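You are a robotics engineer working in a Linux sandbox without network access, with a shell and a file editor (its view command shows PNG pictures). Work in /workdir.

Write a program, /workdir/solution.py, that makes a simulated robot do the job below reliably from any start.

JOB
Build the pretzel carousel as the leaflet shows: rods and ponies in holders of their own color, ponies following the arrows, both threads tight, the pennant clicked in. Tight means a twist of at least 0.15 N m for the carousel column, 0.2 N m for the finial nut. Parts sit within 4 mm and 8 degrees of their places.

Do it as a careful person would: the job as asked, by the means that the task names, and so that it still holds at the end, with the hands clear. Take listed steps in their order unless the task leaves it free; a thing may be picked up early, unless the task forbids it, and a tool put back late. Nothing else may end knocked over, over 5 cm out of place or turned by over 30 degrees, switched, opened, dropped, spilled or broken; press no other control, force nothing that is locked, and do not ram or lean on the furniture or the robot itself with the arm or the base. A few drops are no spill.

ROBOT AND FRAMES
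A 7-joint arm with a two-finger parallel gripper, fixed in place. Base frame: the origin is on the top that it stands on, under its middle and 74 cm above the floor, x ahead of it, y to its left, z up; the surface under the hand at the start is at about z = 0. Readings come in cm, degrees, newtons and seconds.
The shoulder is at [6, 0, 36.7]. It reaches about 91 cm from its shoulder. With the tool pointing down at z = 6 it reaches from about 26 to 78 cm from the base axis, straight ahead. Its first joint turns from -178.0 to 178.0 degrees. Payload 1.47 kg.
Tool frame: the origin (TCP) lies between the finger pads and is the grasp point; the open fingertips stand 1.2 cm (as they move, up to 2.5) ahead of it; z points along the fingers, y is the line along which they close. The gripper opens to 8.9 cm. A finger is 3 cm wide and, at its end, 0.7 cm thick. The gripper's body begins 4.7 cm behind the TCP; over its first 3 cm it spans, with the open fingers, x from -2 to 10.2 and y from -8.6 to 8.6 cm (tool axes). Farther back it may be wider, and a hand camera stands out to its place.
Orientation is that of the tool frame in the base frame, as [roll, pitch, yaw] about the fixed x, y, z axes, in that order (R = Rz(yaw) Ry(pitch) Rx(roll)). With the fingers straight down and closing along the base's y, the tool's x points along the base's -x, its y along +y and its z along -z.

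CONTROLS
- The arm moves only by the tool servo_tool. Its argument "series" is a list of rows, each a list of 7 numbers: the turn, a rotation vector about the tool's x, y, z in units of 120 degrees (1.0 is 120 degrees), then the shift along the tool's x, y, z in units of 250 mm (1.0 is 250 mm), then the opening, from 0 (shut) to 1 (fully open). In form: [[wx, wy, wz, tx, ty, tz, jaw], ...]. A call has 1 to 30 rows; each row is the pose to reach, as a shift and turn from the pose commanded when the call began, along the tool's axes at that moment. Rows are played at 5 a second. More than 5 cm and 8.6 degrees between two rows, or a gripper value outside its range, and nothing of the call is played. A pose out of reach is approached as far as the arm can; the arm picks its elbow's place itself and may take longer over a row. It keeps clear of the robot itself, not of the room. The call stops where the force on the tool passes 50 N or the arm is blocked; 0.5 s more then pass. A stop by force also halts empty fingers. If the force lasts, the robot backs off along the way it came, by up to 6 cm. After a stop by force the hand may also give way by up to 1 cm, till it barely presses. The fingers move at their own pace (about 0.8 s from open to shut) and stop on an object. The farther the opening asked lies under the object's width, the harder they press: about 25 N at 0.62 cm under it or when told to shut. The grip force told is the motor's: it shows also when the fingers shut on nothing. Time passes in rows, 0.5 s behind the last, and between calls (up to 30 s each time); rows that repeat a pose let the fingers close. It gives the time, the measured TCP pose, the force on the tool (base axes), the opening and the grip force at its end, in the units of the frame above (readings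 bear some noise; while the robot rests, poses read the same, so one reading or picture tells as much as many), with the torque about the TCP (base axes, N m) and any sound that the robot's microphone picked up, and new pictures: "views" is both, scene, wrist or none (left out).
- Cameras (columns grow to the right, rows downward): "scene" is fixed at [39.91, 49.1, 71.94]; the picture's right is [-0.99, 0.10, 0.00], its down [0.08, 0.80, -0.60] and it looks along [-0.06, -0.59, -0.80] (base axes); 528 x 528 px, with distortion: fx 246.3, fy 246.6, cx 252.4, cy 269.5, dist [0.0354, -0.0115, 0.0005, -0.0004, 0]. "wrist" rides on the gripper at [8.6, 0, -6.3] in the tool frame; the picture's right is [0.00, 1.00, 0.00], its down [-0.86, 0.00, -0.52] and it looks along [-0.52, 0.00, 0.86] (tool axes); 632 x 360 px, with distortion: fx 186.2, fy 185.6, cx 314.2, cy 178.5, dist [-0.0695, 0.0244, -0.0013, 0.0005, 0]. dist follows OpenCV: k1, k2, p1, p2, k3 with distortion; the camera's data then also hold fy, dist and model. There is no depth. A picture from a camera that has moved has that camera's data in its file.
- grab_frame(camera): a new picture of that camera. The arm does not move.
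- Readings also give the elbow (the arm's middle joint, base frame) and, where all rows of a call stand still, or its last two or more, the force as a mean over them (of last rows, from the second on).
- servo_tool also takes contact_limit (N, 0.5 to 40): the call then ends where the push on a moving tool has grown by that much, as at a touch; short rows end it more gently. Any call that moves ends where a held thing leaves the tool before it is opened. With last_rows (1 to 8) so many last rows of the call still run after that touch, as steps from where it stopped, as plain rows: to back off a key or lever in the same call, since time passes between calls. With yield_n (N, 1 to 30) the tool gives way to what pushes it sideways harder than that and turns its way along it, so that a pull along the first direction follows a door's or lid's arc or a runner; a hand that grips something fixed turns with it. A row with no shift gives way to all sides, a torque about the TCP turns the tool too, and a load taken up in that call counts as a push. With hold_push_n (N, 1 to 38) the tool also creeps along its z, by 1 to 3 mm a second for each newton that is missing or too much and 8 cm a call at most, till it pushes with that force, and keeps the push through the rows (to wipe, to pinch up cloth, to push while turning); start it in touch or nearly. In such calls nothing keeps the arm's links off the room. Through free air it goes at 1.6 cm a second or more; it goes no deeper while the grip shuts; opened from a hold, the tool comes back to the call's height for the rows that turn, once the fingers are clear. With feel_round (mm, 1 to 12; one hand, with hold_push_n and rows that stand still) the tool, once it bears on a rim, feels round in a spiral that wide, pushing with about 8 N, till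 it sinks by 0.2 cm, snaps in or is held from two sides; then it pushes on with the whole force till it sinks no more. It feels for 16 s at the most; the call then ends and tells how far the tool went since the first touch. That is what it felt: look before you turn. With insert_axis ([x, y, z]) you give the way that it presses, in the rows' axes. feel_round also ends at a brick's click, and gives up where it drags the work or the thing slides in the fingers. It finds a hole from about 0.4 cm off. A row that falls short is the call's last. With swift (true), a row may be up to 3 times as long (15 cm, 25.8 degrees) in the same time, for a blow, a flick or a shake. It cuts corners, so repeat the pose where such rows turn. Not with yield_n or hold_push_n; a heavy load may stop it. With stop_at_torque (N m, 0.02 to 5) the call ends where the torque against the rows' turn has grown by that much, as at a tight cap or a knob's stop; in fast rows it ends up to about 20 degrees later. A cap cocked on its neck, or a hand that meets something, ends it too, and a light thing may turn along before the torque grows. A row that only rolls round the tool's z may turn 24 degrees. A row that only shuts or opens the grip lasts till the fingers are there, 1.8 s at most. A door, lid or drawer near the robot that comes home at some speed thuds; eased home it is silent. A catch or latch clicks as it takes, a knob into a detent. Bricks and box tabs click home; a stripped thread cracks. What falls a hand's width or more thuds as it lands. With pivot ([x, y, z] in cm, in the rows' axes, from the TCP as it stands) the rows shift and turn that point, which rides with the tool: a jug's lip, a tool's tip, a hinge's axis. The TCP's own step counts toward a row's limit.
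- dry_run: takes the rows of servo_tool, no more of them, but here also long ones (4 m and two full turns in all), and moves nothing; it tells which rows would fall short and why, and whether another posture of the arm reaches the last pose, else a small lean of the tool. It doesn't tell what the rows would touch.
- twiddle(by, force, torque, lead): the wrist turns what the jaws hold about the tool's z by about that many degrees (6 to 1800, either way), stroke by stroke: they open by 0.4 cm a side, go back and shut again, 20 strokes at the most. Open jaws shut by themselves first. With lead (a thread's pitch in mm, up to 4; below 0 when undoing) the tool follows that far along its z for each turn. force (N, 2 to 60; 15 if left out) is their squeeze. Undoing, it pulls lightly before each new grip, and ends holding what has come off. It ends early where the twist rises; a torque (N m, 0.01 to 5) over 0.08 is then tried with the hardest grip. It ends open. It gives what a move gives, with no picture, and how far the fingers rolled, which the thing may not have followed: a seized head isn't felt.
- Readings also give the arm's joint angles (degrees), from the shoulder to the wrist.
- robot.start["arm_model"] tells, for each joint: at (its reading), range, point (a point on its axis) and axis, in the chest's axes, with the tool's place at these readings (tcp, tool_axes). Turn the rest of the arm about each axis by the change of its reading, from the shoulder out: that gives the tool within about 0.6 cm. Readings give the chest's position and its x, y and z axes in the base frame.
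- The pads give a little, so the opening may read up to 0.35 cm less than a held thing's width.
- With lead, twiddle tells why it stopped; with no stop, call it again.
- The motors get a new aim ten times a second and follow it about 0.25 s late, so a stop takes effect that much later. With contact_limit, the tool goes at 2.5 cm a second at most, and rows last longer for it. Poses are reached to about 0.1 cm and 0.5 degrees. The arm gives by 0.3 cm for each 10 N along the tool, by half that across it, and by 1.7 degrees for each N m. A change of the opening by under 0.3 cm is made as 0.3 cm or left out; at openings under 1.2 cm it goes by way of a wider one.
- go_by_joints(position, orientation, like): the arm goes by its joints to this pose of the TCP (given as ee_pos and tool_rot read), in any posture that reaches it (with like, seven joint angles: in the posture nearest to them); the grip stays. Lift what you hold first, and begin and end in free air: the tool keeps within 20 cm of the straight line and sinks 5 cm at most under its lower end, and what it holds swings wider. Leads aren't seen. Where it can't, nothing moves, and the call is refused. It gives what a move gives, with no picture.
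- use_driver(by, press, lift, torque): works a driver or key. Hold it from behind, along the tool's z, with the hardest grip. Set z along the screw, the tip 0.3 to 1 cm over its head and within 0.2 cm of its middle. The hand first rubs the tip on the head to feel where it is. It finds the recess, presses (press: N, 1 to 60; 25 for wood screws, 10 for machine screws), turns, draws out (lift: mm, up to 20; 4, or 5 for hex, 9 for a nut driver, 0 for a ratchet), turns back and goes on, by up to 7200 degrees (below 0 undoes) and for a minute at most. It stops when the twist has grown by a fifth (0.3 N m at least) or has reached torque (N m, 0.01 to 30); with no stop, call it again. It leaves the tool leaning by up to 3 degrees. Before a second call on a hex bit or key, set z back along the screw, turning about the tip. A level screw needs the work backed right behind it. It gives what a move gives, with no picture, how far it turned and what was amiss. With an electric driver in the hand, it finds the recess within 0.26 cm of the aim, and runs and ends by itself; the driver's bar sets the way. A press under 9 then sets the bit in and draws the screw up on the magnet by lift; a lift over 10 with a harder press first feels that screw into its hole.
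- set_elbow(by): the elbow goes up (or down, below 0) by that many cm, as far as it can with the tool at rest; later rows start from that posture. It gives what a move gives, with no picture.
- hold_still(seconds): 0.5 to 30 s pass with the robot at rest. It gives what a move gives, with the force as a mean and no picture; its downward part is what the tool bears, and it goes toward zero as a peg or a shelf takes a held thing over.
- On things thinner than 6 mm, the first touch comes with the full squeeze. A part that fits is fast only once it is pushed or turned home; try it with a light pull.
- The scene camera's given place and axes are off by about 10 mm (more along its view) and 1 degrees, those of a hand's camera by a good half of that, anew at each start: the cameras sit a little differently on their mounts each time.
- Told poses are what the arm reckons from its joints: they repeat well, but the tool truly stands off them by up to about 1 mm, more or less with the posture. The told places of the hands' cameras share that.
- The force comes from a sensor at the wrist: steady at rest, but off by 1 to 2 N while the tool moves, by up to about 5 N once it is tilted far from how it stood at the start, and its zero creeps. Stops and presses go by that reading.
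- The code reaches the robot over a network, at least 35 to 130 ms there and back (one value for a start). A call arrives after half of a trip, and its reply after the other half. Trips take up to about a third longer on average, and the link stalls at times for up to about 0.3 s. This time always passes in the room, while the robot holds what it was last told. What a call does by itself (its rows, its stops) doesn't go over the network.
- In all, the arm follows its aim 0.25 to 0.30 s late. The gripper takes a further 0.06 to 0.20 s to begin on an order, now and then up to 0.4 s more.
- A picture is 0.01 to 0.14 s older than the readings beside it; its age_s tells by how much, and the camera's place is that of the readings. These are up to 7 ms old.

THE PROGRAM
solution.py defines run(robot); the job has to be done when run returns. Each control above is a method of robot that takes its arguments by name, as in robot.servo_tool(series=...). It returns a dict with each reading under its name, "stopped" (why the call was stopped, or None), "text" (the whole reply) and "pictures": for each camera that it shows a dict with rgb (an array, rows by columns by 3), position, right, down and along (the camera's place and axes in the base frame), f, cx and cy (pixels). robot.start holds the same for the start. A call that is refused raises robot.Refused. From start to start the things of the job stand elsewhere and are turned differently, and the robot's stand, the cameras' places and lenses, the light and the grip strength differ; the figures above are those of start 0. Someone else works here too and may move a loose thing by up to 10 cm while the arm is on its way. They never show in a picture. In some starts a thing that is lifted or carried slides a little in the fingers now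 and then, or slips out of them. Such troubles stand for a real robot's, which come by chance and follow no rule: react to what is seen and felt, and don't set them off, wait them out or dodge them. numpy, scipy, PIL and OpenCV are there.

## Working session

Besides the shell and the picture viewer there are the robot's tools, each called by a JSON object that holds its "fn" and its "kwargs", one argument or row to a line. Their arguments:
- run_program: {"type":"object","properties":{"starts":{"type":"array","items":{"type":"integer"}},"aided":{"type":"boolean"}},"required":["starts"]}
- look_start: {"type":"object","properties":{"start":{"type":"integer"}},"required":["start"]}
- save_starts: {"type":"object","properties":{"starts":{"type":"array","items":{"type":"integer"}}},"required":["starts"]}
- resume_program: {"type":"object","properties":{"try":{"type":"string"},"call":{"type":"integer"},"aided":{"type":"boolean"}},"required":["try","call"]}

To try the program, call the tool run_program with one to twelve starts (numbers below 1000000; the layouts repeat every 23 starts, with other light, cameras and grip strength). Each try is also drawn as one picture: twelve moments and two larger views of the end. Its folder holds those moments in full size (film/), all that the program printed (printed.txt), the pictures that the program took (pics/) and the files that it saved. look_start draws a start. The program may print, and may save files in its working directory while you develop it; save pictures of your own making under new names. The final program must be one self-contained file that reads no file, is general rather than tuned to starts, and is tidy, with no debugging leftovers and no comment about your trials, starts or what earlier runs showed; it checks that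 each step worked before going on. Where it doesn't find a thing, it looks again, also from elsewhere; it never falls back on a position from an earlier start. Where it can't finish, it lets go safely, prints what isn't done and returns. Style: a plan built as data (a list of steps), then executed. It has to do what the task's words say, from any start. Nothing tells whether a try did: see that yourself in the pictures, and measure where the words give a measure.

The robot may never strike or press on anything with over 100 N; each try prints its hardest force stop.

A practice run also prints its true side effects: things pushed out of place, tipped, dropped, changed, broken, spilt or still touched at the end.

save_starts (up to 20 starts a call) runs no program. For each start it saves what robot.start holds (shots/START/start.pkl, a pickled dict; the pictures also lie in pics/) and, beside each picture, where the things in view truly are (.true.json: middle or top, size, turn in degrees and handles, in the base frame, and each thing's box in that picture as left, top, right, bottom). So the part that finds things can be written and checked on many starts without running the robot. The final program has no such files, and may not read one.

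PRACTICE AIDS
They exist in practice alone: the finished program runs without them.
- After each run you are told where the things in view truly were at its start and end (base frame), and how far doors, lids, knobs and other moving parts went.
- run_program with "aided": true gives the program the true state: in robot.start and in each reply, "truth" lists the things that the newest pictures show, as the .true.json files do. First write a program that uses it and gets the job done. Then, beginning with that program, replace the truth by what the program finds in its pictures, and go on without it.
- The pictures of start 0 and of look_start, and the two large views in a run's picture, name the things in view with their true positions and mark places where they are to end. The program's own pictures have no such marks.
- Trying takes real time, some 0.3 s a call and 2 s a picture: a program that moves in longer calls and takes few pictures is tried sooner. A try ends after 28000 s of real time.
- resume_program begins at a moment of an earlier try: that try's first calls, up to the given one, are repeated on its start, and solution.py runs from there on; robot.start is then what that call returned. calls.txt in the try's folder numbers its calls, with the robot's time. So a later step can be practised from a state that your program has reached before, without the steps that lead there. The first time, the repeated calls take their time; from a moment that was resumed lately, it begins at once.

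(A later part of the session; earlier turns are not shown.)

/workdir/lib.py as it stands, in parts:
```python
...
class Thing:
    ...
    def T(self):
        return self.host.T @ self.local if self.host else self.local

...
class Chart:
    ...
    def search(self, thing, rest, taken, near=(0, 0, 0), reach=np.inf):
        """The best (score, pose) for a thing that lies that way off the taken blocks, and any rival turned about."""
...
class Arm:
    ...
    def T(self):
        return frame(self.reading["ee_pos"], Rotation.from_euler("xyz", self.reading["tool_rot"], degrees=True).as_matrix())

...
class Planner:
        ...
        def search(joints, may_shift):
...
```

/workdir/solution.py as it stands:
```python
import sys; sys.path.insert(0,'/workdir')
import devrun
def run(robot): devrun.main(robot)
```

{"fn": "run_program", "kwargs": {
  "starts": [1129,1132,1122,1135],
  "aided": true
}}

```text
start 1129: the program ran to its end; ended at 1318 s after 616 calls; force stops 0; side effects: none; picture: runs/080_start1129/film.png
truly, at the start (base frame, cm): carousel base middle [25.0, 28.5, 2.1], turned 0.0 degrees; rod guide middle [6.9, 35.1, 1.0], turned 116.0 degrees; pink pretzel rod middle [41.4, 18.6, 7.4], turned -176.0 degrees; white pretzel rod middle [40.5, 30.0, 7.4], turned -176.0 degrees; pink pretzel rod middle [41.1, 22.4, 7.4], turned -176.0 degrees; white pretzel rod middle [40.2, 33.8, 7.4], turned -176.0 degrees; pink pretzel rod middle [40.8, 26.2, 7.4], turned -176.0 degrees; white pretzel rod middle [39.9, 37.6, 7.4], turned -176.0 degrees; blue pony middle [50.9, 27.3, 4.0], turned -9.0 degrees; yellow pony middle [51.8, 33.2, 4.0], turned -9.0 degrees; purple pony middle [52.7, 39.1, 4.0], turned -9.0 degrees; blue pony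 middle [59.4, 26.0, 4.0], turned -9.0 degrees; yellow pony middle [60.3, 31.9, 4.0], turned -9.0 degrees; purple pony middle [61.2, 37.9, 4.0], turned -9.0 degrees; striped canopy middle [-19.2, 39.5, 2.9], turned -39.0 degrees; carousel column middle [18.4, 40.5, 1.1], turned -2.0 degrees
truly, at the end (base frame, cm): carousel base middle [26.0, 29.1, 2.1], turned 0.0 degrees; blue pony middle [33.4, 29.1, 5.6], turned 90.0 degrees; yellow pony middle [29.8, 35.4, 5.6], turned 151.0 degrees; purple pony middle [22.4, 35.5, 5.6], turned -150.0 degrees; blue pony middle [18.6, 29.2, 5.6], turned -90.0 degrees; yellow pony middle [22.3, 22.7, 5.6], turned -30.0 degrees; striped canopy middle [26.0, 29.1, 15.9], turned -57.0 degrees; finial nut middle [26.0, 29.1, 20.2], turned 127.0 degrees; pennant middle [27.7, 29.1, 22.7], turned 2.0 degrees; peg block middle [8.5, 20.0, 1.2], turned 0.0 degrees; leaflet middle [26.9, 55.5, 13.3], turned -1.0 degrees; rod holder middle [40.9, 25.9, 1.5], turned 5.0 degrees
prepared
done: make room round the base
done: screw on the column
done: seat the rod guide
done: seat the white rod
done: seat the pink rod
done: seat the white rod
done: seat the pink rod
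done: seat the pink rod
done: seat the white rod
done: seat the blue pony
done: seat the yellow pony
done: seat the blue pony
done: seat the purple pony
done: seat the yellow pony
done: seat the purple pony
done: look over the base
done: seat the canopy
done: screw on the finial nut
done: click in the pennant
done: look over the base

start 1132: the program ran to its end; ended at 1597 s after 845 calls; force stops 0; side effects: none; picture: runs/080_start1132/film.png
truly, at the start (base frame, cm): carousel base middle [31.0, 34.9, 2.1], turned -82.0 degrees; rod guide middle [31.9, 55.8, 1.0], turned -103.0 degrees; pink pretzel rod middle [21.3, 16.5, 7.4], turned 95.0 degrees; white pretzel rod middle [32.7, 17.5, 7.4], turned 95.0 degrees; pink pretzel rod middle [25.1, 16.8, 7.4], turned 95.0 degrees; white pretzel rod middle [36.5, 17.8, 7.4], turned 95.0 degrees; pink pretzel rod middle [28.9, 17.2, 7.4], turned 95.0 degrees; white pretzel rod middle [40.3, 18.1, 7.4], turned 95.0 degrees; blue pony middle [25.3, 4.6, 4.0], turned -101.0 degrees; yellow pony middle [31.2, 3.5, 4.0], turned -101.0 degrees; purple pony middle [37.1, 2.3, 4.0], turned -101.0 degrees; blue pony middle [23.7, -3.8, 4.0], turned -101.0 degrees; yellow pony middle [29.6, -5.0, 4.0], turned -101.0 degrees; purple pony middle [35.4, -6.1, 4.0], turned -101.0 degrees; striped canopy middle [35.6, 76.8, 2.9], turned -144.0 degrees; carousel column middle [13.1, 37.9, 1.1], turned 40.0 degrees
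truly, at the end (base frame, cm): carousel base middle [31.0, 34.9, 2.1], turned -82.0 degrees; white pretzel rod middle [29.5, 31.1, 8.8], turned -7.0 degrees; pink pretzel rod middle [27.0, 34.4, 8.8], turned -148.0 degrees; blue pony middle [30.0, 42.2, 5.6], turned -172.0 degrees; yellow pony middle [24.1, 37.6, 5.6], turned -112.0 degrees; purple pony middle [25.2, 30.3, 5.6], turned -52.0 degrees; blue pony middle [32.1, 27.6, 5.6], turned 8.0 degrees; striped canopy middle [31.1, 34.9, 15.9], turned -126.0 degrees; carousel column middle [31.0, 34.9, 11.2], turned 33.0 degrees; finial nut middle [31.0, 34.9, 20.2], turned -104.0 degrees; pennant middle [29.5, 35.6, 22.7], turned 156.0 degrees; rod holder middle [28.7, 17.1, 1.5], turned -85.0 degrees; peg block middle [20.0, 51.5, 1.2], turned -90.0 degrees; leaflet middle [54.7, 30.6, 13.3], turned -88.0 degrees; pony board middle [30.4, -0.9, 1.1], turned -101.0 degrees
prepared
done: make room round the base
done: screw on the column
seat the rod guide: the rod guide is not where it was
done: seat the rod guide
done: seat the white rod
done: seat the white rod
done: seat the white rod
done: seat the pink rod
done: seat the pink rod
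done: seat the pink rod
done: seat the purple pony
done: seat the purple pony
done: seat the yellow pony
done: seat the yellow pony
done: seat the blue pony
seat the blue pony: the blue pony doesn't go in
seat the blue pony: the arm was stopped on its way: the held thing left the tool; the commanded pose is now the measured one
done: seat the blue pony
done: look over the base
done: seat the canopy
done: screw on the finial nut
done: click in the pennant
done: look over the base

start 1122: the program ran to its end; ended at 1792 s after 931 calls; force stops 0; side effects: none; picture: runs/080_start1122/film.png
truly, at the start (base frame, cm): carousel base middle [37.8, -2.5, 2.1], turned -135.0 degrees; rod guide middle [53.1, 8.2, 1.0], turned -153.0 degrees; pink pretzel rod middle [22.0, -6.1, 7.4], turned 49.0 degrees; white pretzel rod middle [30.6, -13.5, 7.4], turned 49.0 degrees; pink pretzel rod middle [24.9, -8.6, 7.4], turned 49.0 degrees; white pretzel rod middle [33.5, -16.0, 7.4], turned 49.0 degrees; pink pretzel rod middle [27.8, -11.0, 7.4], turned 49.0 degrees; white pretzel rod middle [36.4, -18.5, 7.4], turned 49.0 degrees; blue pony middle [17.9, -18.9, 4.0], turned -156.0 degrees; yellow pony middle [20.3, -24.4, 4.0], turned -156.0 degrees; purple pony middle [22.7, -29.9, 4.0], turned -156.0 degrees; blue pony middle [10.0, -22.3, 4.0], turned -156.0 degrees; yellow pony middle [12.4, -27.8, 4.0], turned -156.0 degrees; purple pony middle [14.8, -33.3, 4.0], turned -156.0 degrees; striped canopy middle [72.3, 21.2, 2.9], turned -14.0 degrees; carousel column middle [22.2, 5.1, 1.1], turned -152.0 degrees
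truly, at the end (base frame, cm): carousel base middle [37.8, -2.5, 2.1], turned -135.0 degrees; white pretzel rod middle [40.6, -5.3, 8.8], turned 75.0 degrees; pink pretzel rod middle [36.7, -6.3, 8.8], turned -29.0 degrees; white pretzel rod middle [33.9, -3.5, 8.8], turned 90.0 degrees; blue pony middle [32.6, -7.7, 5.6], turned -45.0 degrees; yellow pony middle [39.7, -9.6, 5.6], turned 16.0 degrees; purple pony middle [44.9, -4.4, 5.6], turned 75.0 degrees; yellow pony middle [35.9, 4.6, 5.6], turned -165.0 degrees; purple pony middle [30.6, -0.5, 5.6], turned -105.0 degrees; striped canopy middle [37.8, -2.5, 15.9], turned -31.0 degrees; finial nut middle [37.8, -2.5, 20.2], turned 76.0 degrees; pennant middle [38.7, -1.1, 22.7], turned 59.0 degrees; rod holder middle [27.6, -10.9, 1.5], turned -131.0 degrees; peg block middle [43.5, 15.2, 1.2], turned -135.0 degrees; leaflet middle [54.6, -22.1, 13.3], turned -133.0 degrees; pony board middle [16.0, -26.2, 1.1], turned -157.0 degrees
prepared
done: make room round the base
done: screw on the column
done: seat the rod guide
done: seat the white rod
done: seat the white rod
done: seat the white rod
done: seat the pink rod
seat the pink rod: the pink rod is not where it was
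seat the pink rod: the pink rod is not where it was
done: seat the pink rod
done: seat the pink rod
done: seat the purple pony
done: seat the purple pony
done: seat the yellow pony
seat the yellow pony: things don't stand as planned
done: seat the yellow pony
seat the blue pony: the blue pony is not where it was
seat the blue pony: things don't stand as planned
done: seat the blue pony
done: seat the blue pony
done: look over the base
done: seat the canopy
done: screw on the finial nut
done: click in the pennant
done: look over the base

start 1135: the program ran to its end; ended at 1440 s after 713 calls; force stops 0; side effects: none; picture: runs/080_start1135/film.png
truly, at the start (base frame, cm): carousel base middle [40.6, 23.7, 2.1], turned 2.0 degrees; rod guide middle [20.6, 27.4, 1.0], turned -7.0 degrees; pink pretzel rod middle [58.8, 12.0, 7.4], turned -178.0 degrees; white pretzel rod middle [58.3, 23.4, 7.4], turned -178.0 degrees; pink pretzel rod middle [58.6, 15.8, 7.4], turned -178.0 degrees; white pretzel rod middle [58.2, 27.2, 7.4], turned -178.0 degrees; pink pretzel rod middle [58.5, 19.6, 7.4], turned -178.0 degrees; white pretzel rod middle [58.1, 31.0, 7.4], turned -178.0 degrees; blue pony middle [69.5, 20.4, 4.0], turned 12.0 degrees; yellow pony middle [68.3, 26.3, 4.0], turned 12.0 degrees; purple pony middle [67.1, 32.1, 4.0], turned 12.0 degrees; blue pony middle [77.9, 22.1, 4.0], turned 12.0 degrees; yellow pony middle [76.7, 28.0, 4.0], turned 12.0 degrees; purple pony middle [75.5, 33.9, 4.0], turned 12.0 degrees; striped canopy middle [-3.0, 30.9, 2.9], turned 59.0 degrees; carousel column middle [35.8, 4.2, 1.1], turned -31.0 degrees
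truly, at the end (base frame, cm): carousel base middle [40.6, 23.7, 2.1], turned 2.0 degrees; white pretzel rod middle [37.1, 21.5, 8.8], turned -148.0 degrees; pink pretzel rod middle [40.7, 19.7, 8.8], turned -58.0 degrees; blue pony middle [48.0, 23.9, 5.6], turned 91.0 degrees; purple pony middle [36.7, 30.0, 5.6], turned -149.0 degrees; blue pony middle [33.2, 23.5, 5.6], turned -90.0 degrees; yellow pony middle [37.1, 17.2, 5.6], turned -29.0 degrees; purple pony middle [44.5, 17.4, 5.6], turned 31.0 degrees; striped canopy middle [40.5, 23.6, 15.9], turned 44.0 degrees; carousel column middle [40.6, 23.7, 11.2], turned -45.0 degrees; finial nut middle [40.6, 23.7, 20.2], turned 159.0 degrees; pennant middle [42.2, 23.7, 22.7], turned 1.0 degrees; peg block middle [23.5, 15.0, 1.2], turned 0.0 degrees; leaflet middle [40.4, 51.4, 13.3], turned -1.0 degrees
prepared
done: make room round the base
done: screw on the column
done: seat the rod guide
done: seat the pink rod
done: seat the pink rod
done: seat the pink rod
done: seat the white rod
done: seat the white rod
done: seat the white rod
done: seat the blue pony
done: seat the yellow pony
done: seat the purple pony
done: seat the blue pony
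done: seat the yellow pony
done: seat the purple pony
done: look over the base
done: seat the canopy
done: screw on the finial nut
done: click in the pennant
done: look over the base
```

```bash
cd /workdir && cp lib.py solution.py && cat > t_w.py <<'E'
import re,sys,numpy as np
for d in sys.argv[1:]:
    L=[l for l in open(d+'/log.txt') if re.match(r'\d+ ',l)]
    R=[]
    for l in L:
        m=re.search(r'(\d+) servo .*?n(\d+) d([\d.]+).* F \[(.*?)\] T.* w ([\d.]+)',l)
        R.append((int(m[1]),int(m[2])==1 and float(m[3])==0,float(m[4].split(',')[2]),float(m[5])) if m else (0,False,0,0))
    out=[]
    for i in range(len(R)-10):
        if all(r[1] for r in R[i:i+4]) and R[i+3][3]<R[i+2][3]-.3 and not R[i-1][1]:
            for k in (5,6):
                if all(r[1] for r in R[i+k:i+k+3]):
                    out.append('%s%.2f'%('P' if k==6 else '',np.mean([r[2] for r in R[i:i+3]])-np.mean([r[2] for r in R[i+k:i+k+3]]))); break
    print(d,out)
E
python3 t_w.py runs/080_*; grep -n "##" runs/080_start1122/log.txt | sed -n 8,24p
```

```text
runs/080_start1122 ['0.13', '0.10', '0.07', '0.27', '0.00', '0.27', '-0.03', '0.33', '0.23', 'P0.03']
runs/080_start1129 ['0.07', '-0.03', '0.30', '0.10', '0.37', '0.43', 'P0.00']
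runs/080_start1132 ['0.10', '0.13', '0.30', '0.17', '0.30', '0.33', '0.23', 'P0.00']
runs/080_start1135 ['-0.07', '0.27', '0.07', '0.33', '-0.03', '0.07', '-0.17', '0.07', '0.17', 'P0.43']
370:## done: seat the pink rod [597s]
384:## seat the pink rod: the pink rod is not where it was [603s]
432:## seat the pink rod: the pink rod is not where it was [679s]
485:## done: seat the pink rod [765s]
522:## done: seat the pink rod [800s]
794:## done: seat the purple pony [874s]
905:## done: seat the purple pony [928s]
1164:## done: seat the yellow pony [1013s]
1469:## seat the yellow pony: things don't stand as planned [1121s]
1593:## done: seat the yellow pony [1148s]
1668:## seat the blue pony: the blue pony is not where it was [1211s]
1828:## seat the blue pony: things don't stand as planned [1319s]
2002:## done: seat the blue pony [1388s]
2212:## done: seat the blue pony [1486s]
2242:## done: look over the base [1503s]
2278:## done: seat the canopy [1550s]
2335:## done: screw on the finial nut [1867s]
```

```bash
cd /workdir && L=runs/080_start1122/log.txt; sed -n 370,436p $L | grep -v " go_by\| pic \|^    \[" | cut -c1-170 | head -50; echo ......; sed -n 1164,1470p $L | grep -v " go_by\| pic \|^    \[.TOUCH\| n1 d0.00\|fit yellow pony HELD" | cut -c1-150 | tail -40
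```

```text
## done: seat the pink rod [597s]
259 servo  n1 d0.00 dq3 0 t 574.5 [34.9, 0.52, 28.6] [-180.0, 15.1, 105.2] F [0.3, 0.3, -0.1] T [-0.05, 0.04, -0.02] w 2.6 q [14, -36, -3, 157, -19, 60, -83]
   fit pink rod  n56 m0.59 [ 0.02  0.06 -0.  ] [ 0.  0. -0.] | err [0.03 0.14] z0 1.2/1.2 tilt 0
   fit pink rod  n56 m0.62 [0.21 0.43 0.  ] [-0.  0. -0.] | err [0.03 0.11] z0 1.2/1.2 tilt 0
   fit pink rod  n56 m0.54 [-0.16 -0.33 -0.  ] [ 0.1 -0.  -0. ] | err [0.05 0.15] z0 1.2/1.2 tilt 0
   fit pink rod  n56 m0.59 [ 0.01  0.06 -0.  ] [ 0.  0. -0.] | err [0.03 0.14] z0 1.2/1.2 tilt 0
262 servo {'contact_limit': 7.0} n5 d9.90 dq3 -0 t 582.0 [25.05, -8.57, 17.8] [-179.8, 14.8, -25.9] F [0.2, 0.4, 0.2] T [-0.06, 0.02, 0.01] w 2.56 q [-24, -25, -1, 166, 0
   fit pink rod  n56 m0.36 [-0.03 -0.09  0.  ] [ 0. -0. -0.] | err [0.   0.04] z0 1.2/1.2 tilt 0
   fit pink rod  n57 m0.42 [ 0.14  0.28 -0.  ] [-0.  0.  0.] | err [-0.02  0.02] z0 1.2/1.2 tilt 0
   fit pink rod  n56 m0.41 [ 0.1 -0.  -0. ] [-0.  0.  0.] | err [0.33 0.54] z0 1.2/1.2 tilt 0
   fit pink rod  n57 m0.35 [-0.04 -0.09 -0.  ] [ 0. -0. -0.] | err [-0.01  0.05] z0 1.2/1.2 tilt 0
## seat the pink rod: the pink rod is not where it was [603s]
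264 servo  n10 d9.90 dq3 -0 t 584.8 [25.03, -8.6, 27.73] [-179.8, 14.7, -25.9] F [0.2, 0.4, 0.0] T [-0.06, 0.02, 0.0] w 2.6 q [-24, -38, -1, 157, 0, 76, 2]
   locate rod rack 3 conv 0.65 tilt 0 
   locate rod rack 6 conv 0.68 tilt 0 
   locate pink rod 3 conv 0.60 tilt 3 | at [24.9, -8.6, 7.4] err [-0.1   0.29 -0.02] tilt 0
   locate pink rod 6 conv 0.59 tilt 0 | at [24.9, -8.6, 7.4] err [0.05 0.15 0.02] tilt 0
299 servo  n1 d0.00 dq3 0 t 660.7 [25.63, -8.62, 19.6] [-180.0, -14.9, 159.9] F [0.2, 0.2, 0.4] T [-0.03, 0.01, 0.0] w 2.56 q [33, -47, -59, 161, -39, 71, -150]
   fit pink rod  n56 m0.50 [ 0.2  -0.18  0.01] [-0.  -0.  -0.1] | err [0.1  0.11] z0 1.2/1.2 tilt 0
303 servo {'contact_limit': 7.0} n2 d2.41 dq3 -0 t 668.3 [25.48, -9.13, 23.54] [179.2, 17.4, -69.3] F [0.1, 0.4, 0.2] T [-0.07, 0.01, 0.01] w 2.56 q [-33, -33, -1, 161, 9
   fit pink rod  n55 m0.40 [-0.13  0.19  0.02] [-0.  -0.  -0.1] | err [-0.03  0.3 ] z0 1.2/1.2 tilt 0
## seat the pink rod: the pink rod is not where it was [679s]
305 servo  n4 d2.41 dq3 -0 t 669.8 [25.31, -9.04, 25.97] [179.2, 17.4, -69.3] F [0.3, 0.2, 0.1] T [-0.04, 0.04, 0.0] w 2.6 q [-33, -36, -1, 159, 9, 72, 31]
......
    ['stopped in row 3: TOUCH']
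538 servo  n2 d0.50 dq3 -0 t 1046.5 [14.4, -33.75, 6.84] [-177.2, 14.7, -65.7] F [0.4, 0.6, -0.4] T [-0.09, 0.07, 0.03] w 5.28 q [-65, 21, -10, 140, 7
   fit pony tray  n195 m0.47 [0.04 0.04 0.18] [-0.  -0.  -0.6] 
540 servo {'contact_limit': 7.0} n2 d0.07 dq3 0 t 1047.8 [14.35, -33.81, 6.84] [-176.9, 14.3, -66.1] F [0.4, 0.6, -0.1] T [-0.1, 0.07, 0.03] w 5.28 q 
541 servo {'contact_limit': 3.0} n25 d2.34 dq3 0 t 1049.9 [14.37, -33.77, 6.36] [-176.9, 14.3, -66.1] F [0.5, 0.7, 0.4] T [-0.08, 0.06, 0.03] w 5.28 q
    ['stopped in row 8: TOUCH']
542 servo {'contact_limit': 4.0} n20 d1.86 dq3 -0 t 1051.3 [14.36, -33.76, 6.36] [-176.8, 14.4, -66.1] F [0.6, 0.7, 0.3] T [-0.06, 0.06, 0.02] w 5.28 
    ['stopped in row 4: TOUCH']
543 servo  n2 d0.50 dq3 -0 t 1052.3 [14.34, -33.78, 6.88] [-176.9, 14.3, -66.1] F [0.2, 0.4, -0.1] T [-0.06, 0.05, 0.02] w 5.28 q [-65, 20, -10, 140, 
   fit pony tray  n195 m0.51 [0.03 0.07 0.08] [-0.   0.   0.6] 
545 servo {'contact_limit': 7.0} n2 d0.37 dq3 0 t 1054.4 [14.65, -33.69, 6.86] [-176.9, 14.3, -66.1] F [0.4, 0.6, -0.1] T [-0.1, 0.07, 0.03] w 5.28 q 
546 servo {'contact_limit': 3.0} n25 d2.38 dq3 0 t 1056.7 [14.62, -33.6, 6.29] [-176.9, 14.3, -66.1] F [0.3, 0.7, 0.2] T [-0.1, 0.06, 0.02] w 5.28 q [
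    ['stopped in row 8: TOUCH']
547 servo {'contact_limit': 4.0} n19 d1.79 dq3 0 t 1057.8 [14.62, -33.6, 6.28] [-176.9, 14.3, -66.1] F [0.3, 0.7, 0.4] T [-0.11, 0.05, 0.02] w 5.28 q 
    ['stopped in row 3: TOUCH']
548 servo  n2 d0.50 dq3 -0 t 1058.8 [14.62, -33.63, 6.79] [-176.8, 14.9, -65.6] F [0.2, 0.8, 0.0] T [-0.12, 0.04, 0.02] w 5.28 q [-65, 21, -10, 140, 8
   fit pony tray  n184 m0.52 [-0.04  0.03 -0.01] [ 0. -0.  0.] 
550 servo {'contact_limit': 7.0} n2 d0.16 dq3 0 t 1060.0 [14.68, -33.8, 6.79] [-176.8, 14.9, -65.6] F [0.4, 0.6, -0.1] T [-0.1, 0.07, 0.02] w 5.28 q [
551 servo {'contact_limit': 3.0} n24 d2.29 dq3 0 t 1062.0 [14.65, -33.74, 6.38] [-176.8, 14.9, -65.6] F [0.4, 0.7, -0.1] T [-0.11, 0.07, 0.02] w 5.28 
    ['stopped in row 7: TOUCH']
552 servo {'contact_limit': 4.0} n20 d1.88 dq3 1 t 1065.3 [14.61, -33.83, 5.34] [-176.5, 14.7, -65.5] F [0.5, 0.8, 0.3] T [-0.11, 0.06, 0.02] w 5.24 q
    ['stopped in row 14: TOUCH']
554 servo  n3 d1.80 dq3 -1 t 1067.7 [14.45, -33.42, 7.13] [-176.5, 14.7, -65.5] F [0.3, 0.5, 0.0] T [-0.09, 0.06, 0.01] w 6.52 q [-65, 20, -10, 141, 8
555 servo  n12 d13.15 dq3 -3 t 1070.7 [14.96, -33.27, 20.25] [-176.5, 14.5, -65.5] F [0.2, 0.7, 0.1] T [-0.11, 0.04, 0.01] w 6.52 q [-62, -1, -13, 139
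   fit yellow pony  n69 m0.54 [ 0.03 -0.22  0.  ] [ 0.   0.  -0.2] | err [-0.05  0.05] z0 1.0/1.0 tilt 9 dyaw 0.3
560 servo {'contact_limit': 7.0} n2 d1.95 dq3 1 t 1079.0 [14.49, -33.49, 18.29] [179.9, 14.8, 113.6] F [0.5, 0.5, 0.2] T [-0.07, 0.08, -0.02] w 6.52 q
561 servo {'contact_limit': 7.0} n2 d1.95 dq3 1 t 1080.6 [14.49, -33.51, 16.34] [179.9, 14.8, 113.6] F [0.3, 0.4, 0.1] T [-0.05, 0.06, 0.0] w 6.52 q [
562 servo {'contact_limit': 7.0} n2 d1.95 dq3 1 t 1082.2 [14.54, -33.57, 14.41] [179.9, 14.8, 113.6] F [0.2, 0.5, 0.2] T [-0.07, 0.04, 0.0] w 6.52 q [
563 servo {'contact_limit': 7.0} n2 d1.95 dq3 -0 t 1083.8 [14.48, -33.62, 12.44] [179.8, 14.8, 113.6] F [0.3, 0.4, 0.4] T [-0.06, 0.05, -0.01] w 6.52 
564 servo {'contact_limit': 7.0} n2 d1.95 dq3 -4 t 1085.4 [14.5, -33.63, 10.53] [179.9, 14.8, 113.6] F [0.3, 0.5, 0.2] T [-0.06, 0.06, -0.01] w 6.52 q
565 servo {'contact_limit': 7.0} n2 d1.56 dq3 -2 t 1086.8 [14.44, -33.68, 8.9] [179.8, 14.8, 113.6] F [0.5, 0.5, 0.1] T [-0.07, 0.08, -0.01] w 6.52 q 
   fit yellow pony  n69 m0.71 [ 0.01 -0.04  0.  ] [-0.   0.   0.2] | err [-0.04  0.01] z0 1.0/1.0 tilt 9 dyaw 0.5
567 servo {'contact_limit': 7.0} n2 d1.90 dq3 -1 t 1088.5 [14.5, -33.69, 7.03] [179.9, 14.8, 113.6] F [0.3, 0.4, 0.2] T [-0.07, 0.05, 0.0] w 6.52 q [-
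568 servo {'contact_limit': 4.0} n6 d1.60 dq3 -5 t 1090.3 [14.53, -33.71, 5.47] [179.9, 14.8, 113.6] F [0.0, 0.5, 0.2] T [-0.08, 0.02, 0.0] w 6.52 q [
573 servo  n3 d1.60 dq3 1 t 1095.6 [14.54, -33.67, 7.04] [-180.0, 15.0, 113.6] F [0.4, 0.5, 0.0] T [-0.08, 0.07, -0.02] w 5.28 q [-100, 19, 27, 162, 2
577 servo  n2 d0.00 dq3 0 t 1099.0 [14.55, -33.67, 7.04] [-180.0, 15.0, 113.6] F [0.5, 0.6, 0.0] T [-0.09, 0.09, -0.03] w 5.28 q [-100, 19, 27, 162, 2
578 servo  n13 d13.20 dq3 16 t 1102.2 [14.45, -33.43, 20.29] [-180.0, 15.0, 113.6] F [0.4, 0.5, 0.1] T [-0.08, 0.08, -0.02] w 5.28 q [-114, -25, 44, 1
   fit base  n311 m0.58 [-0.06  0.05  0.  ] [ 0.  -0.   0.2] | err [0.   0.08] z0 0.0/0.0 tilt 0 dyaw 0.1
## seat the yellow pony: things don't stand as planned [1121s]
583 servo  n2 d0.00 dq3 0 t 1109.2 [39.81, -9.75, 19.82] [-179.9, 15.0, -75.2] F [0.3, 0.6, 0.1] T [-0.11, 0.06, 0.02] w 5.2 q [-19, -4, -3, 143, 15, 
```

```bash
cd /workdir && cmp lib.py solution.py && python3 -c "import solution; print('ok')" && grep -n "open(\|import " solution.py | head -20
```

```text
ok
8:import collections
9:import contextlib
10:import dataclasses
11:import functools
12:import itertools
13:import math
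14:import operator
16:import cv2
17:import numpy as np
18:from scipy.sparse.csgraph import dijkstra
19:from scipy.spatial.transform import Rotation
```

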